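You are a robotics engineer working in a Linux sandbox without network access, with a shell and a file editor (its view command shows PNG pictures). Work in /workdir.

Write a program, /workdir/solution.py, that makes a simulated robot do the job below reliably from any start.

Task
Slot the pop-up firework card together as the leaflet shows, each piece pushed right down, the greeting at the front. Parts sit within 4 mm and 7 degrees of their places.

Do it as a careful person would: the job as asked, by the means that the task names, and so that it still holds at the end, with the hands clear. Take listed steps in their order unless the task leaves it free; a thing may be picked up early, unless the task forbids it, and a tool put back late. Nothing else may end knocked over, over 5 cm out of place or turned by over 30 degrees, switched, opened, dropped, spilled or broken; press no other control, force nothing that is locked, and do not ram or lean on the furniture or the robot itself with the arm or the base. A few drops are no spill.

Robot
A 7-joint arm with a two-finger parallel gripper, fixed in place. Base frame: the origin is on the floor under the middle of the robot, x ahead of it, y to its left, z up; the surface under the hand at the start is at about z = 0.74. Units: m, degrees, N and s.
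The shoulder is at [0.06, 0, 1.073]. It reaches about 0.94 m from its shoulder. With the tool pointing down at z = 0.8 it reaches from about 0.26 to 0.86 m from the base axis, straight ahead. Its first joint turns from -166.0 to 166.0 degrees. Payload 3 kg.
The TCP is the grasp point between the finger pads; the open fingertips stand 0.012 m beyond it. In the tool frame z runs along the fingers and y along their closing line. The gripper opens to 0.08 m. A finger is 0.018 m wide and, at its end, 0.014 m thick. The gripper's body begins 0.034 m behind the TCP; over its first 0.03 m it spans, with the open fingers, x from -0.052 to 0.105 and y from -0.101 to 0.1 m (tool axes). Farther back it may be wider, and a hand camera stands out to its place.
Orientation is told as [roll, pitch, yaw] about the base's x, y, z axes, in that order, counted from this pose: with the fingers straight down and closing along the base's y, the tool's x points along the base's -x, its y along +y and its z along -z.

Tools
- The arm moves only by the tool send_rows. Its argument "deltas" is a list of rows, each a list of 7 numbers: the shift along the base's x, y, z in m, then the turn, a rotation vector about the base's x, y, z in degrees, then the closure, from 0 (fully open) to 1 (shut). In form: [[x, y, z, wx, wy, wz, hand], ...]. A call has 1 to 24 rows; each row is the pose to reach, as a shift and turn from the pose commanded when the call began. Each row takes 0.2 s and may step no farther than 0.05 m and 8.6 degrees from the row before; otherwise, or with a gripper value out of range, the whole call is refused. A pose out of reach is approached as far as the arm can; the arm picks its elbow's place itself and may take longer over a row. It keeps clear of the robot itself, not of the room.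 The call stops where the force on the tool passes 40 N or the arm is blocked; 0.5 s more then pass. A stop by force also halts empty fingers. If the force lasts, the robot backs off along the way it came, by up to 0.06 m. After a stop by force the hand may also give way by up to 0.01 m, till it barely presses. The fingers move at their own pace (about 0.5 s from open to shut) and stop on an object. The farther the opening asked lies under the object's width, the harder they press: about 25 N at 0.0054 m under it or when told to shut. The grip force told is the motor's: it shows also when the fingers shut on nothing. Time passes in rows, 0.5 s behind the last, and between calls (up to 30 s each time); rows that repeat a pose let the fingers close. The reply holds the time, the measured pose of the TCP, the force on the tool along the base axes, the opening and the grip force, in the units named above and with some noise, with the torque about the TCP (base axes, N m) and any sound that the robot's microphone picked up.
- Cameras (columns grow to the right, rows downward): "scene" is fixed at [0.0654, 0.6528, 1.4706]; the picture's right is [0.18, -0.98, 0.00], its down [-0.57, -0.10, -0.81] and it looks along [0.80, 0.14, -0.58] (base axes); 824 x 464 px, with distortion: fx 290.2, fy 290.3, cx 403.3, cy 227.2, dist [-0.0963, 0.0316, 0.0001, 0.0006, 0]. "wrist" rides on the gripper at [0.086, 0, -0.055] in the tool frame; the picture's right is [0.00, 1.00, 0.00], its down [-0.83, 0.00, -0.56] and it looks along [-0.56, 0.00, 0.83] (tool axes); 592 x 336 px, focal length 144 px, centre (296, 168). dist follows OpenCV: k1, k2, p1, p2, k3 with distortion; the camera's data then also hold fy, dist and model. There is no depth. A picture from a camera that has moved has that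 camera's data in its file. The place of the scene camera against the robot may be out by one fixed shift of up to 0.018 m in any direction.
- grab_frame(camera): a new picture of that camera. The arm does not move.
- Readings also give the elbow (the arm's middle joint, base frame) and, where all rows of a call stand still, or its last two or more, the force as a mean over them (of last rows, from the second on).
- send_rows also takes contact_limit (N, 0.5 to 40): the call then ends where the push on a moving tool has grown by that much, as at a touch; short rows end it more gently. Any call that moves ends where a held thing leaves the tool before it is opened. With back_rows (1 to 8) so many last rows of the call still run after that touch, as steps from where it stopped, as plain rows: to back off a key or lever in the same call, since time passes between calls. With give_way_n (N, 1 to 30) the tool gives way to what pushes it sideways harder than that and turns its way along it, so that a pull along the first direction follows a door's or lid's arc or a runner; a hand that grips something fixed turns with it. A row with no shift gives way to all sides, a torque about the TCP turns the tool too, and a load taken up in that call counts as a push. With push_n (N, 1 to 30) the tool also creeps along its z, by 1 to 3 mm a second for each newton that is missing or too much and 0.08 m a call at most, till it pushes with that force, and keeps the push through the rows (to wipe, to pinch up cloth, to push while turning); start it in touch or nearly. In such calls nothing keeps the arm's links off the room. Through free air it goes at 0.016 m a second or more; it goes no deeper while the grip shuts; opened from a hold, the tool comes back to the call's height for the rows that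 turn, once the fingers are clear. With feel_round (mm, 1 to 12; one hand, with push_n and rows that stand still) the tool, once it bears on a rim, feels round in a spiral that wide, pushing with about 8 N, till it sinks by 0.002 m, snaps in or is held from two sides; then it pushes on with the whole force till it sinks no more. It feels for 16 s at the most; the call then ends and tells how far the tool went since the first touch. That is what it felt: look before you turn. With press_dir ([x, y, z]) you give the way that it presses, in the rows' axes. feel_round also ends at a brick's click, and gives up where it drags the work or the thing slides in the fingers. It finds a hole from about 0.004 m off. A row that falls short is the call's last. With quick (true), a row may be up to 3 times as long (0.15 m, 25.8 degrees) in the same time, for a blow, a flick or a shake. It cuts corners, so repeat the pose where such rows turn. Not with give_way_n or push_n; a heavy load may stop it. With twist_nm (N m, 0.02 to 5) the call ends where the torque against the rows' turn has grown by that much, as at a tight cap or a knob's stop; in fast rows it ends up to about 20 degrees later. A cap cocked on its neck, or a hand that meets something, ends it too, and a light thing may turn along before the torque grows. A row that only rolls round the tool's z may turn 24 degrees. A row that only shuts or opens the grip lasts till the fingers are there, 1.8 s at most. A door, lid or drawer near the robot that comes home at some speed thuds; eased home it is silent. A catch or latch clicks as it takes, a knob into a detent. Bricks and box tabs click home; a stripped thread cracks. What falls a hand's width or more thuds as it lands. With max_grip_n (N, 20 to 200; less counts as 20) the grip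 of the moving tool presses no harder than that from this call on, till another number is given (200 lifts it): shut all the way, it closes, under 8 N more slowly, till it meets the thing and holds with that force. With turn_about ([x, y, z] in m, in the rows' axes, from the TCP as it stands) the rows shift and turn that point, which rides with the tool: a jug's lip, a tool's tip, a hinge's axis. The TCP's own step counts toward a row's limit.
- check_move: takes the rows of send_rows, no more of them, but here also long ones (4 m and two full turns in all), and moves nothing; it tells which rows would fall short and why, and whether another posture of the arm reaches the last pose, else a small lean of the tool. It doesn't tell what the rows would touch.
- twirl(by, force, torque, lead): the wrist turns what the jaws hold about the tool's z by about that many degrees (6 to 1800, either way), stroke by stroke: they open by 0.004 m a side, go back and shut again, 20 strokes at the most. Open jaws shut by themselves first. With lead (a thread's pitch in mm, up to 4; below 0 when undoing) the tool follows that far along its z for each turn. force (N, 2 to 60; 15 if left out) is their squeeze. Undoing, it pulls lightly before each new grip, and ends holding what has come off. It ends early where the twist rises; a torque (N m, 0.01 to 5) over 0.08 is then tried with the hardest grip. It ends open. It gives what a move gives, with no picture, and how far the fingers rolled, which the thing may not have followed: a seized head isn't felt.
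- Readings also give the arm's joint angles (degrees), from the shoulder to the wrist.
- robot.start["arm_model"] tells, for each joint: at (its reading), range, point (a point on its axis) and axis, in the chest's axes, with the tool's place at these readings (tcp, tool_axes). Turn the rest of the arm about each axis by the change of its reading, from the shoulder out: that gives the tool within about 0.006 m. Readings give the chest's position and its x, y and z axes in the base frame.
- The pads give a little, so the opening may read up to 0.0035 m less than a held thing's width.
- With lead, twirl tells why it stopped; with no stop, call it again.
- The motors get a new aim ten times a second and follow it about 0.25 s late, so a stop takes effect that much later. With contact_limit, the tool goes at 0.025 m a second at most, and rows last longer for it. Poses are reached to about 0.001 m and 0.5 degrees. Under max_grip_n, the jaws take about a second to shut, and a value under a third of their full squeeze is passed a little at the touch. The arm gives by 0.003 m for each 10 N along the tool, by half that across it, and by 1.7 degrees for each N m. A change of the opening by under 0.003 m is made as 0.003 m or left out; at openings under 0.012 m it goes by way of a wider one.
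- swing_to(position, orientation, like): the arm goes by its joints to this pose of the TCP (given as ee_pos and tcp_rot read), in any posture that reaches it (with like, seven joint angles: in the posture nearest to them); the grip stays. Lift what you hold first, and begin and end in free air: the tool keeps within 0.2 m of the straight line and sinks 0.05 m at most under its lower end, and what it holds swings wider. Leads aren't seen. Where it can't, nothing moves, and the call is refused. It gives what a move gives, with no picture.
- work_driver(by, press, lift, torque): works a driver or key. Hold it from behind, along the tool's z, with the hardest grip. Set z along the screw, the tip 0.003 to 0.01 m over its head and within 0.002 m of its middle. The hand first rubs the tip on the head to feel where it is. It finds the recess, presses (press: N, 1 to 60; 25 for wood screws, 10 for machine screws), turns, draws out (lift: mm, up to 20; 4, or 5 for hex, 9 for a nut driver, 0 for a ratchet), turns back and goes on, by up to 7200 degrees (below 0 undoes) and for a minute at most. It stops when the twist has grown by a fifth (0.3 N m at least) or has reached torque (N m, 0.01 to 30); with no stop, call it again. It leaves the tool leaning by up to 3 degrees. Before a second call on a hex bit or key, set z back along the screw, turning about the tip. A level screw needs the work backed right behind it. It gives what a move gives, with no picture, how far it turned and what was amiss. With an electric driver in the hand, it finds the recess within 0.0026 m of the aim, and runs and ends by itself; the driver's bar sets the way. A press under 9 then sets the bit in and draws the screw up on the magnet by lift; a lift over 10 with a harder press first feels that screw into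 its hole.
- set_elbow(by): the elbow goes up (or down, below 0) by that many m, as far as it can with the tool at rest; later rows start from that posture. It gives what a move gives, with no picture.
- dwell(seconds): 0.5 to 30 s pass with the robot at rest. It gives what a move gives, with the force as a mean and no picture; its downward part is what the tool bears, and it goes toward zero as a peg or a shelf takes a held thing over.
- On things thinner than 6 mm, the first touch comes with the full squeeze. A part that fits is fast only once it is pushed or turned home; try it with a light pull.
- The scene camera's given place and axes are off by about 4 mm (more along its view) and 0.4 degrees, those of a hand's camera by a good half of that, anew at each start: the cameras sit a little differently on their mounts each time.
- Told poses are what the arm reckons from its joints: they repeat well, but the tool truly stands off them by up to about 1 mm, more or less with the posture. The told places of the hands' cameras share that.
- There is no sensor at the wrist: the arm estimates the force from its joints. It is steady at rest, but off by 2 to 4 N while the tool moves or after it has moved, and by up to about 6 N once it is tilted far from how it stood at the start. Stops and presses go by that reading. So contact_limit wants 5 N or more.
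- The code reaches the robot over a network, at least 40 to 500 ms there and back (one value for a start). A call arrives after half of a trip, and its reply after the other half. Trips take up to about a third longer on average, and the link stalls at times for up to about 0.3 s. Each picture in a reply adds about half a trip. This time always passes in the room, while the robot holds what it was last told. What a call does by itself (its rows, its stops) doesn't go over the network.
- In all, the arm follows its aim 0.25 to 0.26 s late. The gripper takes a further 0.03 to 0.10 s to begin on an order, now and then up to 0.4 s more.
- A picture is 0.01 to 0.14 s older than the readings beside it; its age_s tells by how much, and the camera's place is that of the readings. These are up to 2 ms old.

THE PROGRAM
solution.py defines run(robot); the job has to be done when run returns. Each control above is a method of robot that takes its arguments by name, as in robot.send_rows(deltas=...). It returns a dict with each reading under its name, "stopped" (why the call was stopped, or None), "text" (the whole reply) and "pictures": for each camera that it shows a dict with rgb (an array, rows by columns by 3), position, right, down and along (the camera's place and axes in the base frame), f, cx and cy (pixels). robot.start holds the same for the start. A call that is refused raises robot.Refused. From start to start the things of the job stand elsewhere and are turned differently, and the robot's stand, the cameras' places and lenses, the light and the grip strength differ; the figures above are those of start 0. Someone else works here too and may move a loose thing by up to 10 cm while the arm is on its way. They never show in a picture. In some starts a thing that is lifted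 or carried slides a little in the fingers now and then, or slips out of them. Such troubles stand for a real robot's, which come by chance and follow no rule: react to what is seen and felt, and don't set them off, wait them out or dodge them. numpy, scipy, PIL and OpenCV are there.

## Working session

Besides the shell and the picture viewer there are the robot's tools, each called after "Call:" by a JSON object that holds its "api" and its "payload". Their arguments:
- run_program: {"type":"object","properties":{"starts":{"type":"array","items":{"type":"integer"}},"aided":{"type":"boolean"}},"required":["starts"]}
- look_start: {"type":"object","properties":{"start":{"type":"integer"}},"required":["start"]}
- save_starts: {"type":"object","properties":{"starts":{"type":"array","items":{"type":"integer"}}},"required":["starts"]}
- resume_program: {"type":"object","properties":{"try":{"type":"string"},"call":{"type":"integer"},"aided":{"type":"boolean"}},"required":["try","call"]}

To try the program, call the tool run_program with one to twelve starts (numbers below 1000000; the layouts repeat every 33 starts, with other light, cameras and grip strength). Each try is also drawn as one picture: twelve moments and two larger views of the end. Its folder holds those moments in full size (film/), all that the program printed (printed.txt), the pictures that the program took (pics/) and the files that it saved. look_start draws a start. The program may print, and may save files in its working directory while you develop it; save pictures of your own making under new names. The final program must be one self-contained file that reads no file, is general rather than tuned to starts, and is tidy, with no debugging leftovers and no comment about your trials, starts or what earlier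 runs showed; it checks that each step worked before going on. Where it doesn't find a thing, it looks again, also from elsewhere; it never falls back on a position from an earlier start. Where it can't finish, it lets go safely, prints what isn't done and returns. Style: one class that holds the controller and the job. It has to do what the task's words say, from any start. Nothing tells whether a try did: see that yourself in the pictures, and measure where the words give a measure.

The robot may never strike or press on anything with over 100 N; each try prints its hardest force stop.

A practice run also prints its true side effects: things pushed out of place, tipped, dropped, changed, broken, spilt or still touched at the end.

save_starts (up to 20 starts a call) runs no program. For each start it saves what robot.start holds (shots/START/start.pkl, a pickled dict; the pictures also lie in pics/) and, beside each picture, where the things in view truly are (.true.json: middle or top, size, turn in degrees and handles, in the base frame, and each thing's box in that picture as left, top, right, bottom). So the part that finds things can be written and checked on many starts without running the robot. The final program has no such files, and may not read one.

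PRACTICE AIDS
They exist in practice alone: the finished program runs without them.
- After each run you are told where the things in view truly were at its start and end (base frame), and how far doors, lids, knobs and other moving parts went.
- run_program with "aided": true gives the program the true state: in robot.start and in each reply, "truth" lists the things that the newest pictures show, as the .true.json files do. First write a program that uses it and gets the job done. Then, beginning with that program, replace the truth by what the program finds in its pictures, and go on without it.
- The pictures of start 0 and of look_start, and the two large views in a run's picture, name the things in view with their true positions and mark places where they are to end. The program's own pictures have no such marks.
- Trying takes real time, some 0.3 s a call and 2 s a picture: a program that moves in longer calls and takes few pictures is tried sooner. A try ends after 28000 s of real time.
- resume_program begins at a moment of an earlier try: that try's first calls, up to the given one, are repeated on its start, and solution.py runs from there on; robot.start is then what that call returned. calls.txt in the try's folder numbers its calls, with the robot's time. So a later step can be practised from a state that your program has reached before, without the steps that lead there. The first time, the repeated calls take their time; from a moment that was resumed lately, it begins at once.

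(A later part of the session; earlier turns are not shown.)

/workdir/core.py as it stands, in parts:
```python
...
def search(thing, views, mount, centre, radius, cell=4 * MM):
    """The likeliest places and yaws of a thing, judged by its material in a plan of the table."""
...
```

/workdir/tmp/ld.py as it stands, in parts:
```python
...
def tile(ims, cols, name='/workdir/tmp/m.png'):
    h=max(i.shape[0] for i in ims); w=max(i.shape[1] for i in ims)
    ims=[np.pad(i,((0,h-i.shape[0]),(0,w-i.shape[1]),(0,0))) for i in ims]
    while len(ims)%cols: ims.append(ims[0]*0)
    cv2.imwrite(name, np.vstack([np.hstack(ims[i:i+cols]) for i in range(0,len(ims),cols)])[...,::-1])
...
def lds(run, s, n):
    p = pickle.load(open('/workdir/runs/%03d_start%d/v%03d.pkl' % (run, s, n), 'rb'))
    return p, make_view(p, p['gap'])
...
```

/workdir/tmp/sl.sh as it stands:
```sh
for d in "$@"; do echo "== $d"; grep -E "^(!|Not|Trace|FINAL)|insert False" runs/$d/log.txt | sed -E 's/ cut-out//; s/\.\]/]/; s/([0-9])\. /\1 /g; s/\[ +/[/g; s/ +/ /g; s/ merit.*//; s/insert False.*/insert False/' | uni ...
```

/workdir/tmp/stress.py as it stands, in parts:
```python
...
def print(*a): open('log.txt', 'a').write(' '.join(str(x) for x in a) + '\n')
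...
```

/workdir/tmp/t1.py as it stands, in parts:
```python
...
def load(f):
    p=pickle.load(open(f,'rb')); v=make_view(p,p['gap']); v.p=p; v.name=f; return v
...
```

Call:
{"api": "run_program", "payload": {"starts": [33,34,35,36,37,38,39,40], "aided": true}}

```text
start 33: the program ran to its end; ended at 1055 s after 685 calls; force stops 0; side effects: none; picture: runs/056_start33/film.png
truly, at the start (base frame, m): pop-up card base middle [0.63, 0.229, 0.765], turned 29.0 degrees; slotted card strut middle [0.758, 0.092, 0.763], turned 61.0 degrees; slotted card strut middle [0.81, 0.063, 0.763], turned 61.0 degrees; slotted card strut middle [0.863, 0.034, 0.763], turned 61.0 degrees; short firework cut-out middle [0.403, 0.424, 0.781], turned -45.0 degrees; short firework cut-out middle [0.45, 0.378, 0.781], turned -45.0 degrees; short firework cut-out middle [0.356, 0.471, 0.781], turned -45.0 degrees; medium firework cut-out middle [0.503, 0.431, 0.794], turned -45.0 degrees; medium firework cut-out middle [0.409, 0.524, 0.794], turned -45.0 degrees; medium firework cut-out middle [0.456, 0.477, 0.794], turned -45.0 degrees; tall firework cut-out middle [0.464, 0.578, 0.807], turned -45.0 degrees; tall firework cut-out middle [0.557, 0.485, 0.807], turned -45.0 degrees; tall firework cut-out middle [0.51, 0.532, 0.807], turned -45.0 degrees; night sky backdrop middle [0.869, 0.17, 0.818], turned -29.0 degrees; cut-out board middle [0.456, 0.477, 0.751], turned -45.0 degrees; yellow baby t-shirt middle [0.249, 0.76, 0.748], its own corners (two of the hem, then the upper outer ends) [[0.143, 0.731, 0.742], [0.148, 0.725, 0.755], [0.153, 0.831, 0.745], [0.158, 0.844, 0.749]], the middle of its top edge [0.25, 0.651, 0.761], 32% lying open
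truly, at the end (base frame, m): pop-up card base middle [0.629, 0.237, 0.765], turned -44.0 degrees; slotted card strut middle [0.6, 0.264, 0.776], turned 46.0 degrees; slotted card strut middle [0.629, 0.236, 0.776], turned 46.0 degrees; slotted card strut middle [0.658, 0.209, 0.776], turned 46.0 degrees; short firework cut-out middle [0.571, 0.239, 0.798], turned -44.0 degrees; short firework cut-out middle [0.472, 0.453, 0.759], turned 122.0 degrees; short firework cut-out middle [0.63, 0.181, 0.798], turned -44.0 degrees; medium firework cut-out middle [0.587, 0.259, 0.81], turned -44.0 degrees; medium firework cut-out middle [0.614, 0.229, 0.81], turned -44.0 degrees; medium firework cut-out middle [0.647, 0.198, 0.811], turned -44.0 degrees; tall firework cut-out middle [0.601, 0.277, 0.823], turned -44.0 degrees; tall firework cut-out middle [0.629, 0.248, 0.823], turned -44.0 degrees; tall firework cut-out middle [0.662, 0.216, 0.823], turned -44.0 degrees; night sky backdrop middle [0.665, 0.234, 0.847], turned -48.0 degrees; strut board middle [0.829, 0.098, 0.751], turned -29.0 degrees; cut-out board middle [0.457, 0.476, 0.751], turned -45.0 degrees

start 34: the program ran to its end; ended at 2219 s after 1935 calls; force stops 0; side effects: none; picture: runs/056_start34/film.png
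truly, at the start (base frame, m): pop-up card base middle [0.513, 0.348, 0.765], turned -117.0 degrees; slotted card strut middle [0.698, 0.258, 0.763], turned 21.0 degrees; slotted card strut middle [0.719, 0.202, 0.763], turned 21.0 degrees; slotted card strut middle [0.74, 0.146, 0.763], turned 21.0 degrees; short firework cut-out middle [0.297, 0.53, 0.781], turned -45.0 degrees; short firework cut-out middle [0.344, 0.484, 0.781], turned -45.0 degrees; short firework cut-out middle [0.25, 0.577, 0.781], turned -45.0 degrees; medium firework cut-out middle [0.397, 0.537, 0.794], turned -45.0 degrees; medium firework cut-out middle [0.303, 0.63, 0.794], turned -45.0 degrees; medium firework cut-out middle [0.35, 0.583, 0.794], turned -45.0 degrees; tall firework cut-out middle [0.358, 0.684, 0.807], turned -45.0 degrees; tall firework cut-out middle [0.451, 0.591, 0.807], turned -45.0 degrees; tall firework cut-out middle [0.404, 0.638, 0.807], turned -45.0 degrees; night sky backdrop middle [0.834, 0.245, 0.818], turned -69.0 degrees; strut board middle [0.757, 0.216, 0.751], turned -69.0 degrees
truly, at the end (base frame, m): pop-up card base middle [0.512, 0.348, 0.765], turned -44.0 degrees; slotted card strut middle [0.483, 0.376, 0.776], turned -134.0 degrees; slotted card strut middle [0.512, 0.349, 0.776], turned 46.0 degrees; slotted card strut middle [0.706, 0.23, 0.75], turned 21.0 degrees; short firework cut-out middle [0.459, 0.346, 0.798], turned -44.0 degrees; short firework cut-out middle [0.488, 0.318, 0.798], turned -44.0 degrees; short firework cut-out middle [0.263, 0.706, 0.741], turned -43.0 degrees; medium firework cut-out middle [0.477, 0.361, 0.81], turned -44.0 degrees; medium firework cut-out middle [0.506, 0.333, 0.81], turned -44.0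 degrees; medium firework cut-out middle [0.266, 0.69, 0.744], turned -29.0 degrees; tall firework cut-out middle [0.528, 0.341, 0.797], turned -43.0 degrees; tall firework cut-out middle [0.521, 0.353, 0.824], turned -44.0 degrees; tall firework cut-out middle [0.256, 0.692, 0.747], turned -40.0 degrees; night sky backdrop middle [0.547, 0.369, 0.834], turned -44.0 degrees; strut board middle [0.756, 0.217, 0.751], turned -69.0 degrees; cut-out board middle [0.349, 0.583, 0.751], turned -45.0 degrees

start 35: the program ran to its end; ended at 1596 s after 1338 calls; force stops 0; side effects: none; picture: runs/056_start35/film.png
truly, at the start (base frame, m): pop-up card base middle [0.552, 0.376, 0.765], turned 108.0 degrees; slotted card strut middle [0.662, 0.202, 0.763], turned 55.0 degrees; slotted card strut middle [0.711, 0.167, 0.763], turned 55.0 degrees; slotted card strut middle [0.76, 0.133, 0.763], turned 55.0 degrees; short firework cut-out middle [0.332, 0.499, 0.781], turned -43.0 degrees; short firework cut-out middle [0.381, 0.454, 0.781], turned -43.0 degrees; short firework cut-out middle [0.284, 0.543, 0.781], turned -43.0 degrees; medium firework cut-out middle [0.432, 0.509, 0.794], turned -43.0 degrees; medium firework cut-out middle [0.335, 0.598, 0.794], turned -43.0 degrees; medium firework cut-out middle [0.383, 0.553, 0.794], turned -43.0 degrees; tall firework cut-out middle [0.387, 0.655, 0.807], turned -43.0 degrees; tall firework cut-out middle [0.484, 0.565, 0.807], turned -43.0 degrees; tall firework cut-out middle [0.436, 0.61, 0.807], turned -43.0 degrees; night sky backdrop middle [0.782, 0.267, 0.818], turned -35.0 degrees; strut board middle [0.734, 0.2, 0.751], turned -35.0 degrees; cut-out board middle [0.383,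 0.553, 0.751], turned -43.0 degrees
truly, at the end (base frame, m): pop-up card base middle [0.565, 0.383, 0.765], turned -44.0 degrees; slotted card strut middle [0.536, 0.411, 0.776], turned 46.0 degrees; slotted card strut middle [0.565, 0.383, 0.776], turned 46.0 degrees; slotted card strut middle [0.594, 0.355, 0.776], turned 46.0 degrees; short firework cut-out middle [0.548, 0.344, 0.774], turned 135.0 degrees; short firework cut-out middle [0.322, 0.735, 0.741], turned 168.0 degrees; short firework cut-out middle [0.317, 0.66, 0.748], turned 19.0 degrees; medium firework cut-out middle [0.526, 0.399, 0.811], turned -44.0 degrees; medium firework cut-out middle [0.554, 0.372, 0.811], turned -44.0 degrees; medium firework cut-out middle [0.192, 0.631, 0.741], turned -43.0 degrees; tall firework cut-out middle [0.543, 0.418, 0.824], turned -44.0 degrees; tall firework cut-out middle [0.572, 0.39, 0.824], turned -44.0 degrees; tall firework cut-out middle [0.499, 0.568, 0.762], turned 127.0 degrees; night sky backdrop middle [0.592, 0.411, 0.835], turned -44.0 degrees; strut board middle [0.735, 0.2, 0.751], turned -35.0 degrees; cut-out board middle [0.383, 0.555, 0.751], turned -43.0 degrees

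start 36: the program ran to its end; ended at 1550 s after 1302 calls; force stops 0; side effects: none; picture: runs/056_start36/film.png
truly, at the start (base frame, m): pop-up card base middle [0.533, 0.447, 0.765], turned 38.0 degrees; slotted card strut middle [0.663, 0.3, 0.763], turned 13.0 degrees; slotted card strut middle [0.676, 0.241, 0.763], turned 13.0 degrees; slotted card strut middle [0.689, 0.183, 0.763], turned 13.0 degrees; short firework cut-out middle [0.299, 0.532, 0.781], turned -40.0 degrees; short firework cut-out middle [0.349, 0.489, 0.781], turned -40.0 degrees; short firework cut-out middle [0.249, 0.575, 0.781], turned -40.0 degrees; medium firework cut-out middle [0.398, 0.547, 0.794], turned -40.0 degrees; medium firework cut-out middle [0.297, 0.632, 0.794], turned -40.0 degrees; medium firework cut-out middle [0.348, 0.589, 0.794], turned -40.0 degrees; tall firework cut-out middle [0.347, 0.691, 0.807], turned -40.0 degrees; tall firework cut-out middle [0.448, 0.605, 0.807], turned -40.0 degrees; tall firework cut-out middle [0.397, 0.648, 0.807], turned -40.0 degrees; night sky backdrop middle [0.795, 0.268, 0.818], turned -77.0 degrees; cut-out board middle [0.348, 0.589, 0.751], turned -40.0 degrees
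truly, at the end (base frame, m): pop-up card base middle [0.544, 0.438, 0.765], turned -40.0 degrees; slotted card strut middle [0.513, 0.464, 0.776], turned 50.0 degrees; slotted card strut middle [0.598, 0.368, 0.741], turned 45.0 degrees; slotted card strut middle [0.575, 0.412, 0.776], turned 50.0 degrees; short firework cut-out middle [0.488, 0.434, 0.798], turned -40.0 degrees; short firework cut-out middle [0.423, 0.455, 0.756], turned -40.0 degrees; short firework cut-out middle [0.549, 0.382, 0.798], turned -40.0 degrees; medium firework cut-out middle [0.505, 0.453, 0.811], turned -40.0 degrees; medium firework cut-out middle [0.242, 0.698, 0.741], turned -40.0 degrees; medium firework cut-out middle [0.563, 0.401, 0.811], turned -40.0 degrees; tall firework cut-out middle [0.519, 0.471, 0.824], turned -40.0 degrees; tall firework cut-out middle [0.232, 0.684, 0.744], turned -40.0 degrees; tall firework cut-out middle [0.584, 0.416, 0.824], turned -40.0 degrees; night sky backdrop middle [0.662, 0.456, 0.776], turned -85.0 degrees; strut board middle [0.706, 0.249, 0.751], turned -77.0 degrees; cut-out board middle [0.347, 0.589, 0.751], turned -40.0 degrees

start 37: the program ran to its end; ended at 2527 s after 1876 calls; force stops 0; side effects: none; picture: runs/056_start37/film.png
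truly, at the start (base frame, m): pop-up card base middle [0.604, 0.366, 0.765], turned -13.0 degrees; slotted card strut middle [0.743, 0.191, 0.763], turned 47.0 degrees; slotted card strut middle [0.787, 0.15, 0.763], turned 47.0 degrees; slotted card strut middle [0.831, 0.109, 0.763], turned 47.0 degrees; short firework cut-out middle [0.417, 0.489, 0.781], turned -41.0 degrees; short firework cut-out middle [0.466, 0.446, 0.781], turned -41.0 degrees; short firework cut-out middle [0.367, 0.533, 0.781], turned -41.0 degrees; medium firework cut-out middle [0.516, 0.502, 0.794], turned -41.0 degrees; medium firework cut-out middle [0.417, 0.589, 0.794], turned -41.0 degrees; medium firework cut-out middle [0.466, 0.545, 0.794], turned -41.0 degrees; tall firework cut-out middle [0.467, 0.647, 0.807], turned -41.0 degrees; tall firework cut-out middle [0.566, 0.56, 0.807], turned -41.0 degrees; tall firework cut-out middle [0.517, 0.603, 0.807], turned -41.0 degrees; night sky backdrop middle [0.871, 0.24, 0.818], turned -43.0 degrees; strut board middle [0.814, 0.18, 0.751], turned -43.0 degrees
truly, at the end (base frame, m): pop-up card base middle [0.628, 0.348, 0.765], turned -41.0 degrees; slotted card strut middle [0.598, 0.375, 0.776], turned 49.0 degrees; slotted card strut middle [0.629, 0.348, 0.776], turned 49.0 degrees; slotted card strut middle [0.59, 0.305, 0.792], turned 139.0 degrees; short firework cut-out middle [0.573, 0.345, 0.798], turned -40.0 degrees; short firework cut-out middle [0.604, 0.319, 0.798], turned -41.0 degrees; short firework cut-out middle [0.35, 0.702, 0.741], turned -123.0 degrees; medium firework cut-out middle [0.588, 0.363, 0.811], turned -41.0 degrees; medium firework cut-out middle [0.618, 0.337, 0.811], turned -41.0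 degrees; medium firework cut-out middle [0.37, 0.656, 0.741], turned -39.0 degrees; tall firework cut-out middle [0.605, 0.381, 0.824], turned -41.0 degrees; tall firework cut-out middle [0.635, 0.356, 0.824], turned -41.0 degrees; tall firework cut-out middle [0.418, 0.645, 0.75], turned -160.0 degrees; night sky backdrop middle [0.898, 0.278, 0.756], turned -42.0 degrees; strut board middle [0.814, 0.178, 0.751], turned -43.0 degrees; cut-out board middle [0.465, 0.544, 0.751], turned -42.0 degrees

start 38: the program ran to its end; ended at 926 s after 715 calls; force stops 0; side effects: none; picture: runs/056_start38/film.png
truly, at the start (base frame, m): pop-up card base middle [0.702, 0.354, 0.765], turned 170.0 degrees; slotted card strut middle [0.815, 0.199, 0.763], turned 23.0 degrees; slotted card strut middle [0.838, 0.143, 0.763], turned 23.0 degrees; slotted card strut middle [0.861, 0.088, 0.763], turned 23.0 degrees; short firework cut-out middle [0.449, 0.457, 0.781], turned -37.0 degrees; short firework cut-out middle [0.502, 0.417, 0.781], turned -37.0 degrees; short firework cut-out middle [0.397, 0.497, 0.781], turned -37.0 degrees; medium firework cut-out middle [0.547, 0.477, 0.794], turned -37.0 degrees; medium firework cut-out middle [0.442, 0.557, 0.794], turned -37.0 degrees; medium firework cut-out middle [0.495, 0.517, 0.794], turned -37.0 degrees; tall firework cut-out middle [0.489, 0.618, 0.807], turned -37.0 degrees; tall firework cut-out middle [0.594, 0.538, 0.807], turned -37.0 degrees; tall firework cut-out middle [0.541, 0.578, 0.807], turned -37.0 degrees; night sky backdrop middle [0.951, 0.191, 0.818], turned -67.0 degrees; cut-out board middle [0.495, 0.517, 0.751], turned -37.0 degrees
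truly, at the end (base frame, m): pop-up card base middle [0.697, 0.35, 0.765], turned -41.0 degrees; slotted card strut middle [0.668, 0.376, 0.776], turned 49.0 degrees; slotted card strut middle [0.697, 0.351, 0.776], turned 49.0 degrees; slotted card strut middle [0.728, 0.324, 0.776], turned 49.0 degrees; short firework cut-out middle [0.642, 0.347, 0.798], turned -41.0 degrees; short firework cut-out middle [0.672, 0.321, 0.798], turned -41.0 degrees; short firework cut-out middle [0.702, 0.295, 0.798], turned -41.0 degrees; medium firework cut-out middle [0.661, 0.368, 0.811], turned -41.0 degrees; medium firework cut-out middle [0.69, 0.343, 0.811], turned -41.0 degrees; medium firework cut-out middle [0.717, 0.317, 0.811], turned -41.0 degrees; tall firework cut-out middle [0.682, 0.386, 0.824], turned -41.0 degrees; tall firework cut-out middle [0.703, 0.358, 0.824], turned -41.0 degrees; tall firework cut-out middle [0.732, 0.338, 0.824], turned -41.0 degrees; night sky backdrop middle [0.948, 0.188, 0.818], turned -68.0 degrees; strut board middle [0.867, 0.155, 0.751], turned -68.0 degrees; cut-out board middle [0.495, 0.517, 0.751], turned -37.0 degrees

start 39: the program ran to its end; ended at 2145 s after 1632 calls; force stops 0; side effects: none; picture: runs/056_start39/film.png
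truly, at the start (base frame, m): pop-up card base middle [0.57, 0.3, 0.765], turned 146.0 degrees; slotted card strut middle [0.68, 0.161, 0.763], turned 33.0 degrees; slotted card strut middle [0.713, 0.111, 0.763], turned 33.0 degrees; slotted card strut middle [0.746, 0.061, 0.763], turned 33.0 degrees; short firework cut-out middle [0.316, 0.445, 0.781], turned -38.0 degrees; short firework cut-out middle [0.368, 0.405, 0.781], turned -38.0 degrees; short firework cut-out middle [0.264, 0.486, 0.781], turned -38.0 degrees; medium firework cut-out middle [0.414, 0.464, 0.794], turned -38.0 degrees; medium firework cut-out middle [0.31, 0.545, 0.794], turned -38.0 degrees; medium firework cut-out middle [0.362, 0.504, 0.794], turned -38.0 degrees; tall firework cut-out middle [0.358, 0.606, 0.807], turned -38.0 degrees; tall firework cut-out middle [0.462, 0.524, 0.807], turned -38.0 degrees; tall firework cut-out middle [0.41, 0.565, 0.807], turned -38.0 degrees; night sky backdrop middle [0.815, 0.178, 0.818], turned -57.0 degrees; cut-out board middle [0.362, 0.504, 0.751], turned -38.0 degrees
truly, at the end (base frame, m): pop-up card base middle [0.571, 0.301, 0.765], turned -38.0 degrees; slotted card strut middle [0.54, 0.327, 0.776], turned 52.0 degrees; slotted card strut middle [0.537, 0.255, 0.792], turned -38.0 degrees; short firework cut-out middle [0.517, 0.295, 0.798], turned -38.0 degrees; short firework cut-out middle [0.55, 0.269, 0.798], turned -38.0 degrees; short firework cut-out middle [0.259, 0.614, 0.741], turned -38.0 degrees; medium firework cut-out middle [0.533, 0.318, 0.811], turned -37.0 degrees; medium firework cut-out middle [0.568, 0.288, 0.81], turned -38.0 degrees; medium firework cut-out middle [0.254, 0.61, 0.744], turned -38.0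 degrees; tall firework cut-out middle [0.546, 0.334, 0.824], turned -38.0 degrees; tall firework cut-out middle [0.583, 0.304, 0.823], turned -38.0 degrees; tall firework cut-out middle [0.252, 0.605, 0.747], turned -38.0 degrees; night sky backdrop middle [0.603, 0.326, 0.834], turned -39.0 degrees; strut board middle [0.746, 0.133, 0.751], turned -57.0 degrees; cut-out board middle [0.363, 0.504, 0.751], turned -38.0 degrees; pop-up card leaflet middle [0.792, 0.538, 0.873], turned -57.0 degrees

start 40: the program ran to its end; ended at 1845 s after 980 calls; force stops 0; side effects: none; picture: runs/056_start40/film.png
truly, at the start (base frame, m): pop-up card base middle [0.664, 0.316, 0.765], turned 82.0 degrees; slotted card strut middle [0.716, 0.139, 0.763], turned 52.0 degrees; slotted card strut middle [0.763, 0.102, 0.763], turned 52.0 degrees; slotted card strut middle [0.811, 0.065, 0.763], turned 52.0 degrees; short firework cut-out middle [0.371, 0.474, 0.781], turned -46.0 degrees; short firework cut-out middle [0.417, 0.427, 0.781], turned -46.0 degrees; short firework cut-out middle [0.325, 0.522, 0.781], turned -46.0 degrees; medium firework cut-out middle [0.471, 0.479, 0.794], turned -46.0 degrees; medium firework cut-out middle [0.379, 0.574, 0.794], turned -46.0 degrees; medium firework cut-out middle [0.425, 0.526, 0.794], turned -46.0 degrees; tall firework cut-out middle [0.435, 0.627, 0.807], turned -46.0 degrees; tall firework cut-out middle [0.526, 0.532, 0.807], turned -46.0 degrees; tall firework cut-out middle [0.481, 0.58, 0.807], turned -46.0 degrees; night sky backdrop middle [0.839, 0.199, 0.818], turned -38.0 degrees; strut board middle [0.788, 0.134, 0.751], turned -38.0 degrees
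truly, at the end (base frame, m): pop-up card base middle [0.647, 0.331, 0.765], turned -46.0 degrees; slotted card strut middle [0.619, 0.36, 0.776], turned 44.0 degrees; slotted card strut middle [0.647, 0.332, 0.776], turned 44.0 degrees; slotted card strut middle [0.675, 0.303, 0.776], turned 44.0 degrees; short firework cut-out middle [0.592, 0.333, 0.798], turned -46.0 degrees; short firework cut-out middle [0.619, 0.305, 0.798], turned -46.0 degrees; short firework cut-out middle [0.647, 0.276, 0.798], turned -46.0 degrees; medium firework cut-out middle [0.608, 0.349, 0.811], turned -46.0 degrees; medium firework cut-out middle [0.564, 0.378, 0.785], turned -46.0 degrees; medium firework cut-out middle [0.664, 0.292, 0.811], turned -46.0 degrees; tall firework cut-out middle [0.626, 0.366, 0.824], turned -46.0 degrees; tall firework cut-out middle [0.654, 0.338, 0.824], turned -46.0 degrees; tall firework cut-out middle [0.681, 0.31, 0.824], turned 134.0 degrees; night sky backdrop middle [0.879, 0.27, 0.747], turned -38.0 degrees; strut board middle [0.788, 0.134, 0.751], turned -38.0 degrees; cut-out board middle [0.425, 0.526, 0.751], turned -46.0 degrees
```

```bash
cd /workdir; N=45 sh tmp/sl.sh 056_start33 056_start34 056_start35 056_start36
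```

```text
== 056_start33
! DROP right strut call 144 v 27 [193 -24 70]
! seek v30 c154 0.47/0.26 [245 -10 23] yaw -74 roll 0 tilt 0 err [-0 2 0.] 0
! grip w3 rp 0,0 ready ok
! DROP short yellow call 234 v 39 [-205 -41 99]
! seek v42 c244 0.54 [-212 -14 24] yaw -6 roll -5 tilt 111 err [-0 2 -1.] 117
! grip w22 rp 5,0 ok
! slip at call 256 grip [47 -83 260]
! seek v50 c275 0.54 [-266 48 19] yaw -13 roll 22 tilt 89 err [-2 1 0.] 86
! drag False [0 0 0]
! FAILED short yellow
! slip at call 286 take short teal [88 -96 99]
! seek v55 c296 0.47 [-210 -42 43] yaw -2 roll 0 tilt 0 err [-0 1 2.] 0
! grip w3 rp 0,10 stands ok
! seek v59 c335 0.53 [-418 -40 33] yaw -3 roll 0 tilt 0 err [-1 1 1.] 0
! grip w3 rp 0,0 ready ok
! DROP backdrop call 601 v 90 [1 40 292]
! seek v113 NOT FOUND [array([30., 37., 112])]
! FAILED backdrop
FINAL -38,-1/4 2,-1/5 42,-1/0 | -2,-0/9 +1,-2/0 -4,-1/9 -4,-4/11 +2,-4/5 -6,-4/11 -6,-6/12 +0,-6/7 bd +30,-17/29
== 056_start34
! DROP left strut call 62 v 17 [180 75 130]
! seek v20 c72 0.41/0.19 [180 74 23] yaw 65 roll 0 tilt 0 err [-0 0 -0.] 0
! grip w3 rp 0,0 ready ok
! DROP right strut call 153 v 29 [198 65 69]
! seek v32 c163 0.14/0.60 [239 46 20] yaw 64 roll 0 tilt 127 err [0 -0 0.] 134
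! drag True [-35 -72 0]
! seek v36 c189 0.14/0.63 [198 -17 15] yaw 67 roll 0 tilt 104 err [-1 1 5.] 90
! grip w28 rp -12,9 MISSED 0.0
! seek v40 c212 0.16/0.64 [198 -16 15] yaw 67 roll 0 tilt 104 err [-0 2 5.] 90
! grip w28 rp 12,-9 MISSED 0.0
! seek v44 c235 0.15/0.65 [198 -17 14] yaw 67 roll 0 tilt 103 err [-1 1 4.] 90
! drag True [-9 -18 0]
! seek v48 c274 0.19/0.61 [190 -32 10] yaw 67 roll 0 tilt 90 err [-1 1 0.] 90
! grip w28 rp 0,0 MISSED 0.0
! seek v52 c296 0.12/0.65 [191 -32 10] yaw 67 roll 0 tilt 89 err [-0 1 0.] 90
! grip w28 rp 0,0 MISSED 0.0
! seek v56 c318 0.11/0.64 [190 -32 14] yaw 67 roll 0 tilt 101 err [-1 1 4.] 90
! drag True [5 19 0]
! seek v60 c359 0.15/0.68 [195 -17 10] yaw 67 roll 0 tilt 90 err [-0 1 0.] 90
! grip w28 rp 0,0 MISSED 0.0
! seek v64 c381 0.14/0.69 [195 -16 10] yaw 67 roll 0 tilt 90 err [-0 0 0.] 90
! grip w28 rp 0,0 MISSED 0.0
! seek v68 c403 0.13/0.66 [196 -17 10] yaw 67 roll 0 tilt 90 err [-0 1 0.] 90
! drag True [-9 -18 0]
! seek v72 c438 0.11/0.67 [189 -30 10] yaw 67 roll 0 tilt 89 err [-1 1 0.] 90
! grip w28 rp 0,0 MISSED 0.0
! seek v76 c460 0.11/0.68 [189 -31 10] yaw 67 roll 0 tilt 90 err [-1 -0 0.] 90
! grip w28 rp 0,0 MISSED 0.2
! seek v80 c482 0.12/0.66 [189 -31 10] yaw 67 roll 0 tilt 89 err [-1 0 0.] 90
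! drag True [5 19 0]
! seek v84 c515 0.16/0.70 [194 -15 10] yaw 67 roll 0 tilt 90 err [-0 0 0.] 90
! grip w28 rp 0,0 MISSED 0.0
! FAILED right strut
10  insert False
! ERROR the short teal does not go into its slots
! FAILED short teal
! DROP medium pink call 1026 v 125 [5 -6 229]
! seek v132 c1046 0.47 [-82 11 45] yaw -10 roll -1 tilt 1 err [0 -0 0.] 1
! grip w3 rp 0,-1 ready stands ok
10  insert False
! ERROR the medium pink does not go into its slots
! FAILED medium pink
! DROP tall teal call 1395 v 154 [-192 109 255]
! seek v157 c1405 0.52 [-191 109 67] yaw -6 roll 0 tilt 0 err [-1 -0 0.] 0
! grip w3 rp 0,0 ready stands ok
== 056_start35
! DROP short pink call 190 v 35 [-41 -39 222]
! seek v38 c201 0.44 [-39 -59 57] yaw 2 roll 0 tilt 99 err [-0 -1 6.] 90
! scoop w68 rp -55,0 ready ok
4  insert False
! ERROR the base is no longer to be seen
! FAILED short yellow
8  insert False
! ERROR the short teal does not go into its slots
! FAILED short teal
! DROP medium pink call 515 v 94 [-163 -19 230]
! seek v97 c525 0.75 [-154 -67 10] yaw -1 roll 0 tilt 90 err [1 0 0.] 90
! grip w35 rp 0,0 ok
! seek v101 c574 0.77 [-440 -78 1] yaw 1 roll 0 tilt 90 err [0 0 0.] 90
! grip w7 rp 0,0 ok
! seek v105 c621 0.77 [-441 -78 1] yaw 1 roll 0 tilt 90 err [0 1 0.] 90
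! grip w7 rp 0,0 ok
! seek v109 c668 0.77 [-440 -78 1] yaw 0 roll 0 tilt 90 err [-1 -0 0.] 90
! grip w7 rp 0,0 ok
! seek v113 c716 0.78 [-442 -79 1] yaw 0 roll 0 tilt 90 err [0 1 0.] 90
! grip w7 rp 0,0 ok
! seek v117 c763 0.78 [-440 -78 1] yaw 0 roll 0 tilt 90 err [0 0 0.] 90
! grip w7 rp 0,0 ok
! seek v121 c810 0.77 [-441 -77 1] yaw 0 roll 0 tilt 90 err [1 1 0.] 90
! grip w7 rp 0,0 ok
! seek v125 c857 0.78 [-441 -79 1] yaw 0 roll 0 tilt 90 err [0 0 0.] 90
! grip w7 rp 0,0 ok
! seek v129 c905 0.77 [-441 -79 1] yaw 0 roll 0 tilt 90 err [0 1 0.] 90
! grip w7 rp 0,0 ok
! seek v133 c952 0.77 [-441 -78 1] yaw 1 roll 0 tilt 90 err [0 0 0.] 90
! grip w7 rp 0,0 ok
! seek v137 c999 0.78 [-440 -77 1] yaw 0 roll 0 tilt 90 err [0 1 0.] 90
! grip w7 rp 0,0 ok
! seek v141 c1046 0.78 [-441 -78 1] yaw 0 roll 0 tilt 90 err [0 0 0.] 90
! grip w7 rp 0,0 ok
! seek v145 c1094 0.77 [-441 -79 1] yaw 0 roll 0 tilt 90 err [-0 1 0.] 90
! grip w7 rp 0,0 ok
! seek v149 c1141 0.78 [-441 -78 1] yaw 0 roll 0 tilt 90 err [0 0 0.] 90
! grip w7 rp 0,0 ok
! FAILED medium pink
! DROP tall yellow call 1256 v 159 [-182 54 151]
! seek v162 c1266 0.35 [-240 55 64] yaw -7 roll -1 tilt 178 err [0 1 -3.] 0
! grip w22 rp 0,0 MISSED 33.0
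! ERROR the hand did not get to [0.478 0.541 0.926]: stopped in row 7: the held thing left the tool; the commanded pose is now the
! FAILED tall yellow
FINAL -40,-1/0 1,-1/0 41,-1/0 | +15,-2/165 +1,-4/5 +0,-4/5 +1,-4/5 +1,-4/5 bd +1,-1/0
== 056_start36
! DROP middle strut call 97 v 21 [1 1 130]
! seek v32 c125 0.34/0.34 [66 175 -6] yaw -2 roll 0 tilt 0 err [105 156 -7.] 90
! drag False [0 0 0]
! FAILED middle strut
! slip at call 185 take short pink [85 -95 100]
! seek v41 c195 0.39 [-199 -106 42] yaw -3 roll 0 tilt 2 err [-1 -0 1.] 0
! grip w35 rp 0,20 stands ok
! seek v45 c229 0.45 [-373 -109 32] yaw -79 roll 1 tilt 1 err [-1 -0 0.] 0
! grip w3 rp 0,-1 ready ok
! slip at call 272 put short yellow [235 -32 205]
! seek v57 c292 0.49 [-105 -65 15] yaw 26 roll -81 tilt 82 err [-1 0 -1.] 83
! drag False [0 0 0]
! FAILED short yellow
10  insert False
! ERROR the medium teal does not go into its slots
! FAILED medium teal
! DROP tall teal call 745 v 92 [-160 43 151]
! seek v99 c765 0.48 [-256 44 68] yaw -3 roll 0 tilt 0 err [-1 -1 1.] 0
! grip w35 rp 0,0 stands ok
! seek v103 c800 0.53 [-374 -107 59] yaw -82 roll 0 tilt 0 err [0 -0 1.] 1
! grip w3 rp 0,0 ready stands ok
10  insert False
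! ERROR the tall pink does not go into its slots
! FAILED tall pink
! DROP backdrop call 1234 v 135 [66 37 291]
! seek v158 NOT FOUND [array([79., 90., 36])]
! FAILED backdrop
FINAL -41,1/0 40,1/0 | -0,+1/0 -0,+0/0 +0,+0/0 -2,-2/5 -0,-3/5 +5,-3/7 
```

```bash
cd /workdir && N=50 sh tmp/sl.sh 056_start37 056_start38 056_start39 056_start40
```

```text
== 056_start37
! DROP middle strut call 93 v 21 [250 -43 70]
! seek v24 c104 0.35/0.33 [250 -44 30] yaw 88 roll -5 tilt 5 err [-0 -2 0.] 6
! grip w3 rp 0,5 ready ok
! DROP right strut call 147 v 29 [192 -43 70]
! seek v32 c157 0.13/0.53 [238 -43 21] yaw 87 roll 0 tilt 134 err [0 -1 -0.] 144
! drag True [-26 -76 0]
! seek v40 c193 0.11/0.61 [224 -47 14] yaw 88 roll 0 tilt 98 err [-1 -0 4.] 90
! drag True [-13 -79 0]
! seek v44 c230 0.09/0.59 [215 -112 10] yaw 88 roll 0 tilt 90 err [-0 -1 0.] 90
! grip w28 rp 0,0 ok
! seek v69 NOT FOUND [array([-2., -58., 52])]
! FAILED right strut
! DROP short pink call 326 v 71 [-254 -30 98]
! seek v74 c336 0.39 [-252 -29 44] yaw -2 roll 1 tilt 2 err [1 0 3.] 0
! grip w3 rp 0,1 ready ok
10  insert False
! ERROR the short teal does not go into its slots
! FAILED short teal
! DROP medium teal call 788 v 108 [-66 1 228]
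! seek v115 c810 0.49 [-152 19 55] yaw -4 roll 0 tilt 0 err [1 -1 1.] 0
! grip w3 rp 0,0 ready stands ok
10  insert False
! ERROR the medium pink does not go into its slots
! FAILED medium pink
! DROP tall yellow call 1261 v 149 [-164 97 242]
! seek v156 c1280 0.72 [-163 31 10] yaw 0 roll 0 tilt 90 err [0 -1 0.] 90
! grip w7 rp 0,0 ok
! seek v160 c1328 0.79 [-443 -17 1] yaw 0 roll 0 tilt 89 err [0 -1 0.] 90
! grip w7 rp 0,-19 stands ok
! seek v164 c1363 0.47 [-387 -93 14] yaw -63 roll -86 tilt 86 err [1 -1 -1.] 86
! grip w3 rp 0,-20 stands ok
! seek v168 c1399 0.60 [-380 -50 59] yaw -3 roll 0 tilt 0 err [2 -0 1.] 0
! grip w3 rp 0,0 ready stands ok
10  insert False
! ERROR the tall yellow does not go into its slots
! FAILED tall yellow
! DROP backdrop call 1761 v 192 [216 18 291]
! seek v203 c1790 0.50 [213 -56 24] yaw -2 roll 0 tilt 90 err [0 -2 0.] 90
! shove True [1 92 0]
! seek v215 c1829 0.48 [216 37 21] yaw -2 roll 0 tilt 74 err [1 -1 -1.] 73
! scoop w68 rp -37,0 ready MISSED 0.0
! seek v219 c1850 0.47 [219 74 15] yaw -6 roll 1 tilt 80 err [0 -1 0.] 79
! shove False [0 0 0]
! FAILED backdrop
FINAL -41,1/0 -2,-57/90 0,1/0 | -1,+1/0 -0,+1/0 -1,-2/5 -2,-2/5 -0,-3/5 -1,-2/5 
== 056_start38
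! DROP right strut call 168 v 33 [150 -52 70]
! seek v36 c178 0.49/0.19 [165 -61 30] yaw 61 roll 5 tilt 5 err [0 0 0.] 6
! grip w3 rp 0,-5 ready ok
! DROP medium yellow call 329 v 53 [-41 -12 230]
! seek v60 c349 0.58 [-111 -12 45] yaw -1 roll 0 tilt 1 err [1 1 0.] 0
! grip w3 rp 0,0 ready stands ok
! DROP tall pink call 499 v 77 [0 13 271]
! seek v80 c511 0.30 [7 12 85] yaw -7 roll 11 tilt 11 err [-1 -0 2.] 9
! grip w3 rp 0,-11 ready stands ok
insert False
! DROP backdrop call 617 v 94 [214 -60 170]
! seek v117 NOT FOUND [array([215., -61., 78])]
! FAILED backdrop
FINAL -39,0/0 -1,0/0 40,0/1 | +0,-0/0 +0,-0/0 -0,+0/1 +1,+2/5 -1,+2/5 -3,+0/6 +5,+3/7 -1,-4/5 -6,+0/6 
== 056_start39
! DROP right strut call 145 v 27 [173 -44 69]
! seek v34 c164 0.11/0.62 [245 -68 20] yaw 71 roll 0 tilt 123 err [0 -1 2.] 126
! drag True [-30 -74 0]
! seek v38 c206 0.12/0.67 [249 -99 10] yaw 68 roll 0 tilt 90 err [0 -1 0.] 90
! grip w28 rp 0,0 ok
! seek v63 NOT FOUND [array([1., -58., 52])]
! FAILED right strut
10  insert False
! ERROR the short teal does not go into its slots
! FAILED short teal
! slip at call 743 take medium teal [12 -21 125]
! seek v101 c753 0.39 [-315 13 55] yaw 0 roll 0 tilt 1 err [-0 -1 1.] 0
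! grip w3 rp 0,0 ready stands ok
! slip at call 764 put medium teal [76 -29 229]
! seek v105 c775 0.47 [-259 8 56] yaw 0 roll 0 tilt 0 err [-0 -1 2.] 0
! grip w3 rp 0,0 ready stands ok
10  insert False
! ERROR the medium pink does not go into its slots
! FAILED medium pink
10  insert False
! ERROR the tall yellow does not go into its slots
! FAILED tall yellow
! DROP backdrop call 1565 v 161 [30 40 230]
! seek v184 NOT FOUND [array([9., 40., 94])]
! FAILED backdrop
FINAL -40,1/0 -1,0/4 2,-57/90 | +1,+1/5 +3,+1/10 -0,+3/3 +6,+1/10 -0,-3/5 +8,-4/11 bd +10,+0/10
== 056_start40
! DROP left strut call 67 v 18 [-40 1 97]
! seek v21 c78 0.51/0.29 [-40 -0 37] yaw 89 roll 0 tilt 0 err [-0 0 1.] 0
! landed left strut [-0.1 -0.7 0 ] True
! DROP middle strut call 101 v 23 [166 -89 69]
! seek v26 c111 0.16/0.63 [165 -90 20] yaw -82 roll 0 tilt 123 err [-1 1 2.] 125
! grip w28 rp -25,0 MISSED 0.0
! seek v30 c134 0.23/0.63 [153 -90 10] yaw -82 roll 0 tilt 89 err [-1 1 0.] 90
! drag True [-54 -26 0]
! seek v34 c165 0.16/0.34 [110 -109 5] yaw -81 roll 0 tilt 98 err [-0 0 4.] 90
! grip w28 rp 0,0 ok
! seek v39 c201 0.20/0.48 [-1 -58 53] yaw 0 roll 0 tilt 90 err [-0 0 1.] 90
! scoop w24 rp -50,0 ready ok
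! DROP right strut call 247 v 45 [303 -66 69]
! seek v48 c258 0.44/0.19 [302 -66 23] yaw -82 roll 0 tilt 0 err [-1 0 0.] 0
! grip w3 rp 0,0 ready ok
! DROP medium teal call 441 v 69 [-1 -13 230]
! seek v92 NOT FOUND [array([-40., -15., 71])]
! FAILED medium teal
! DROP tall yellow call 612 v 106 [-295 30 151]
! seek v113 c632 0.74 [-288 118 8] yaw -4 roll -3 tilt 97 err [0 0 1.] 96
! grip w7 rp 0,0 MISSED 0.0
! seek v117 c655 0.74 [-288 118 8] yaw -4 roll 2 tilt 97 err [-0 0 1.] 96
! grip w7 rp 0,0 MISSED 0.0
! seek v121 c678 0.74 [-288 118 8] yaw -3 roll -2 tilt 97 err [1 0 1.] 96
! drag False [0 0 0]
! seek v125 c689 0.74 [-288 118 8] yaw -4 roll 2 tilt 97 err [1 1 1.] 96
! grip w7 rp 0,0 ok
! seek v129 c740 0.83 [-486 -90 1] yaw 0 roll 0 tilt 90 err [-1 1 0.] 90
! grip w7 rp 0,-20 stands ok
! seek v137 c788 0.77 [-362 -125 10] yaw -84 roll 0 tilt 90 err [0 0 0.] 90
! grip w22 rp 0,0 ok
! seek v141 c835 0.81 [-485 -87 1] yaw 0 roll 0 tilt 90 err [-0 1 0.] 90
! grip w7 rp 0,-20 stands ok
! seek v145 c874 0.51 [-420 -120 58] yaw -89 roll 0 tilt 0 err [-1 -0 0.] 0
! grip w3 rp 0,0 ready stands ok
! DROP backdrop call 934 v 152 [122 31 292]
! seek v159 c954 0.52 [194 101 10] yaw 7 roll 0 tilt 90 err [-2 -2 3.] 95
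! shove False [0 0 0]
! FAILED backdrop
FINAL -40,-1/0 0,0/0 40,0/0 | +1,+0/0 -0,+0/0 -0,+0/0 +0,-3/5 +0,-2/5 +1,-4/5 +0,-4/5 -1,-4/5 
```

```bash
cd /workdir && for d in runs/*/; do [ -f $d/log.txt ] && grep -A6 -E "^! slip" $d/log.txt | grep -E "^! (slip|seek)" | awk -v d=$(basename $d) '/slip/{s=$0; getline; print d, s, "=>", $0}' | sed -E 's/ cut-out//; s/\.\]/]/g; s/([0-9])\. /\1 /g; s/\[ +/[/g; s/ +/ /g; s/! slip at call [0-9]+//; s/! seek v[0-9]+ (c[0-9]+ )?//' ; done | cut -c1-150; cat tmp/ld.py
```

```text
028_start11  put middle strut [273 -14 205] => ! slip at call 98 put middle strut [273 -14 205]
028_start15  take middle strut [499 -20 70] => ! slip at call 105 take middle strut [499 -20 70]
028_start16  put middle strut [426 -24 188] => ! slip at call 92 put middle strut [426 -24 188]
028_start18  put tall yellow [87 55 272] => tall yellow 0.47 [17 54 24] yaw -89 roll 6 tilt 87 err [0 -1 0] 86
028_start18  grip [-132 -176 198] => tall yellow 0.83 [-130 -161 1] yaw -4 roll 0 tilt 90 err [-0 -1 0] 90
028_start6  put tall yellow [166 31 272] => tall yellow 0.46 [175 41 15] yaw -58 roll -85 tilt 87 err [-0 -0 -0] 86
034_start20  put right strut [451 2 205] => ! slip at call 130 put right strut [451 2 205]
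034_start24  take short teal [49 -95 100] => short teal 0.42 [10 -96 42] yaw 0 roll 0 tilt 1 err [-2 -1 1] 0
034_start24  put medium teal [214 -83 229] => medium teal 0.44 [167 -63 83] yaw -13 roll -6 tilt 7 err [-2 -1 0] 7
034_start25  put left strut [276 -37 204] => ! slip at call 61 put left strut [276 -37 204]
040_start27  insert short yellow [248 -18 142] => short yello 0.36 [249 -20 33] yaw -4 roll 3 tilt 4 err [1 -0 -2] 0
040_start27  insert tall teal [-62 56 260] => ! slip at call 1739 insert tall teal cut-out [-62 56 260]
040_start29  take short pink [70 -96 100] => short pink 0.41 [36 -97 42] yaw -3 roll -1 tilt 2 err [-0 2 1] 0
042_start19  grip [489 -37 62] => 0.25/0.49 [242 17 12] yaw -86 roll 0 tilt 88 err [-1 2 2] 90
045_start20  put right strut [294 36 130] => 0.39/0.19 [40 -1 37] yaw 89 roll 0 tilt 0 err [-0 -0 1] 0
045_start24  put backdrop [495 1 263] => 0.59 [235 14 24] yaw -24 roll 0 tilt 90 err [-2 1 0] 90
045_start26  insert right strut [303 -7 79] => 0.38/0.23 [40 -1 36] yaw 89 roll 0 tilt 0 err [-0 0 0] 0
045_start29  put left strut [176 -99 130] => 0.32/0.30 [-14 9 64] yaw 86 roll 0 tilt 0 err [0 1 0] 0
045_start32  take right strut [453 -70 70] => 0.42/0.19 [203 -88 24] yaw 82 roll 0 tilt 0 err [1 -0 1] 1
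056_start33  grip [47 -83 260] => 0.54 [-266 48 19] yaw -13 roll 22 tilt 89 err [-2 1 0] 86
056_start33  take short teal [88 -96 99] => 0.47 [-210 -42 43] yaw -2 roll 0 tilt 0 err [-0 1 2] 0
056_start36  take short pink [85 -95 100] => 0.39 [-199 -106 42] yaw -3 roll 0 tilt 2 err [-1 -0 1] 0
056_start36  put short yellow [235 -32 205] => 0.49 [-105 -65 15] yaw 26 roll -81 tilt 82 err [-1 0 -1] 83
056_start39  take medium teal [12 -21 125] => 0.39 [-315 13 55] yaw 0 roll 0 tilt 1 err [-0 -1 1] 0
056_start39  put medium teal [76 -29 229] => 0.47 [-259 8 56] yaw 0 roll 0 tilt 0 err [-0 -1 2] 0
import sys, pickle, numpy as np, cv2
sys.path.insert(0,'/workdir')
import core
from core import *
np.set_printoptions(suppress=True, linewidth=200, precision=3)
def ld(run, n):
    import glob
    d = glob.glob('/workdir/runs/%03d_*' % run)[0]
    p = pickle.load(open('%s/v%03d.pkl' % (d, n), 'rb'))
    return p, make_view(p, p['gap'])
class R: 
    start = {'chest position':[0,0,1.073]}
def builder():
    return CardBuilder(R)
def tile(ims, cols, name='/workdir/tmp/m.png'):
    h=max(i.shape[0] for i in ims); w=max(i.shape[1] for i in ims)
    ims=[np.pad(i,((0,h-i.shape[0]),(0,w-i.shape[1]),(0,0))) for i in ims]
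    while len(ims)%cols: ims.append(ims[0]*0)
    cv2.imwrite(name, np.vstack([np.hstack(ims[i:i+cols]) for i in range(0,len(ims),cols)])[...,::-1])
def big(p, s=3, box=None):
    im=cv2.resize(p['rgb'],None,fx=s,fy=s,interpolation=cv2.INTER_CUBIC); return im
def dots(im, px, s, col=(255,0,0), r=1):
    for u,v in np.asarray(px).reshape(-1,2):
        if abs(u)<5000 and abs(v)<5000: cv2.circle(im,(int(round((u+.5)*s-.5)),int(round((v+.5)*s-.5))),r,col,-1)
def lds(run, s, n):
    p = pickle.load(open('/workdir/runs/%03d_start%d/v%03d.pkl' % (run, s, n), 'rb'))
    return p, make_view(p, p['gap'])
def nviews(run, s):
    import glob
    return len(glob.glob('/workdir/runs/%03d_start%d/v*.pkl' % (run, s)))
```

```bash
cd /workdir && grep -A32 "DROP backdrop" runs/056_start38/log.txt | grep loose; grep -A32 "DROP medium teal" runs/056_start40/log.txt | grep loose;  cat > tmp/v1.py <<'E'
from ld import *
ims=[]
for run,s,ns in eval(sys.argv[1]):
    for n in ns:
        p,v=lds(run,s,n); ims.append(p['rgb'][:300,96:496].copy())
tile(ims,4)
E
cd tmp && python3 v1.py "[(56,38,range(94,98)),(56,40,range(69,73)),(56,40,range(77,81))]"
```

```text
   loose 0.22478997707366943 [0.769 0.373 0.79 ]
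   loose 0.3606839179992676 [0.816 0.162 0.75 ]
   loose 0.19013947248458862 [0.745 0.357 0.848]
   loose 0.25815707445144653 [0.74  0.409 0.776]
   loose 0.2729550004005432 [0.75  0.301 0.796]
   loose 0.23886610567569733 [0.65  0.393 0.795]
   loose 0.24987266957759857 [0.8   0.524 0.85 ]
   loose 0.2190699279308319 [0.55  0.373 0.765]
   loose 0.2600909471511841 [0.792 0.514 0.856]
   loose 0.28725603222846985 [0.793 0.479 0.783]
   loose 0.2699277102947235 [0.794 0.479 0.784]
   loose 0.27013567090034485 [0.793 0.479 0.783]
```

View /workdir/tmp/m.png

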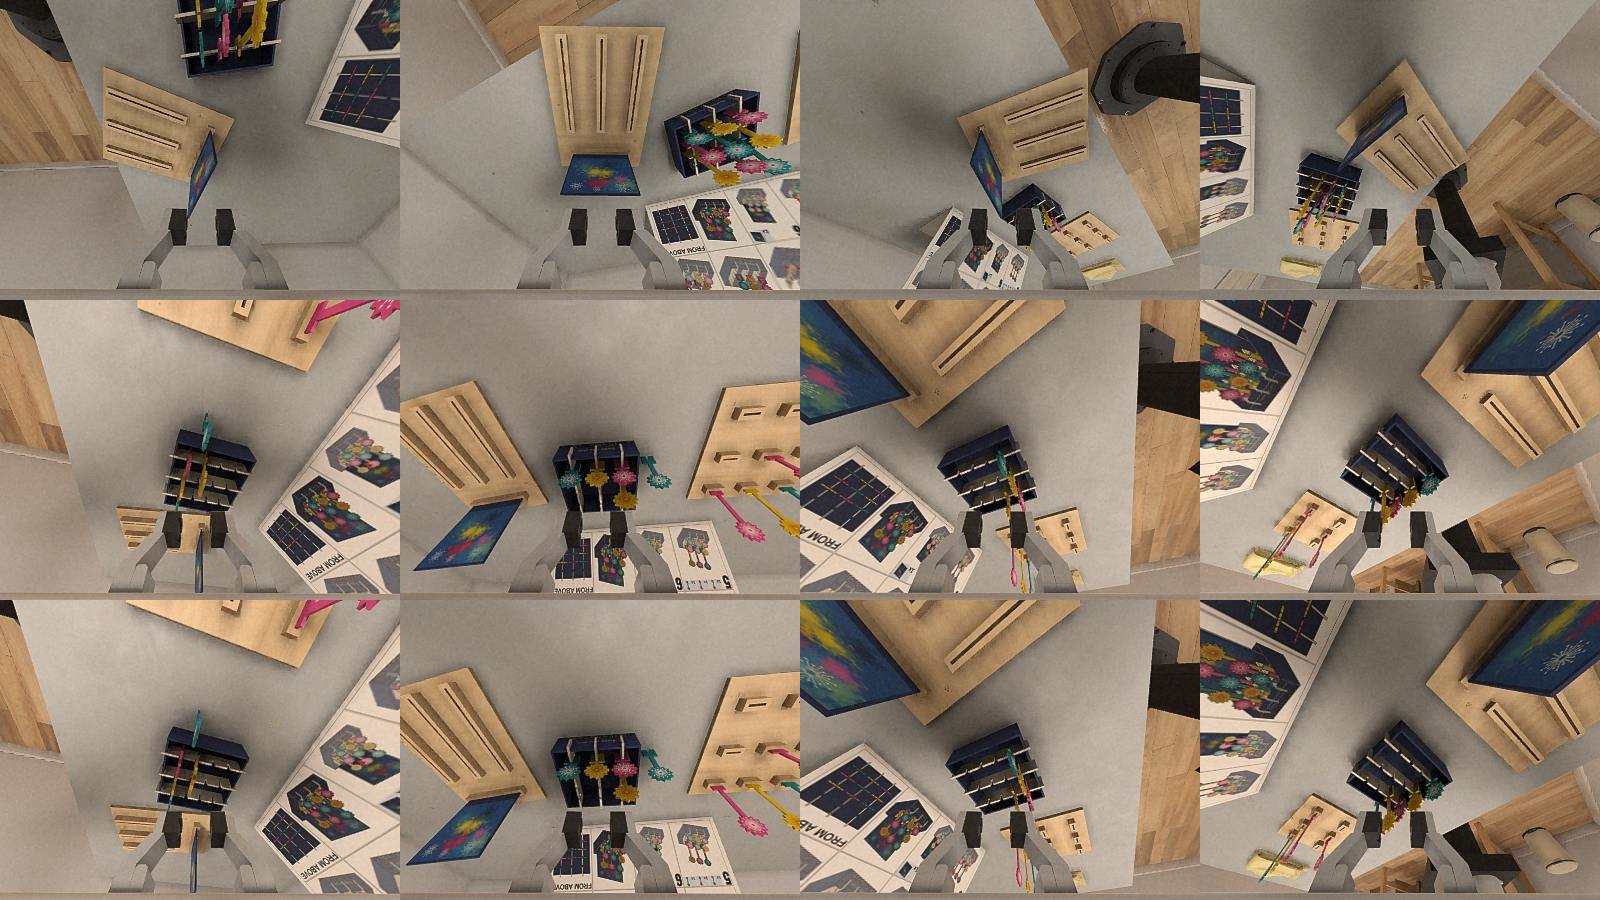

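```bash
cd /workdir && grep -E "track v[0-9]+ .* False" runs/0[2-5]*/log.txt | sed -E 's/runs\///; s/\/log.txt//; s/\(array.*//' | python3 -c "
import sys,re
for l in sys.stdin:
    m=re.search(r'\[([^\]]*)\]',l); v=[float(x) for x in m.group(1).split()]
    if max(abs(v[0]),abs(v[1]))>8: print(l.strip())
" | head -40; python3 - <<'E'
import pickle
p=pickle.load(open('/workdir/runs/056_start38/v094.pkl','rb'))
print([t for t in p['truth'] if 'back' in t['name'] or 'short' in t['name']][:2]); print(p.keys())
E
nproc
```

```text
028_start15:  track v015 base False 0.01 [-53.88 -14.6   -0.19]
040_start28:  track v133 cut-out board False 0.15 [-18.71  14.13   3.86]
045_start19:  track v015 base False 0.01 [-72.72 -53.85  -0.02]
056_start34:  track v189 strut board False 0.50 [-63.87 -24.87   0.03]
[{'name': 'short firework cut-out', 'centre': [0.642, 0.347, 0.798], 'size': [0.035, 0.003, 0.064], 'yaw': -41.0, 'tilt': 0, 'foot_top_z': [0.766, 0.83]}, {'name': 'short firework cut-out', 'centre': [0.672, 0.321, 0.798], 'size': [0.035, 0.003, 0.064], 'yaw': -41.0, 'tilt': 0, 'foot_top_z': [0.766, 0.829]}]
dict_keys(['position', 'right', 'down', 'along', 'f', 'cx', 'cy', 'age_s', 'rgb', 'ee', 'rot', 'gap', 'truth', 'tag', 'mount', 'poses', 'held', 'foot'])
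2
```

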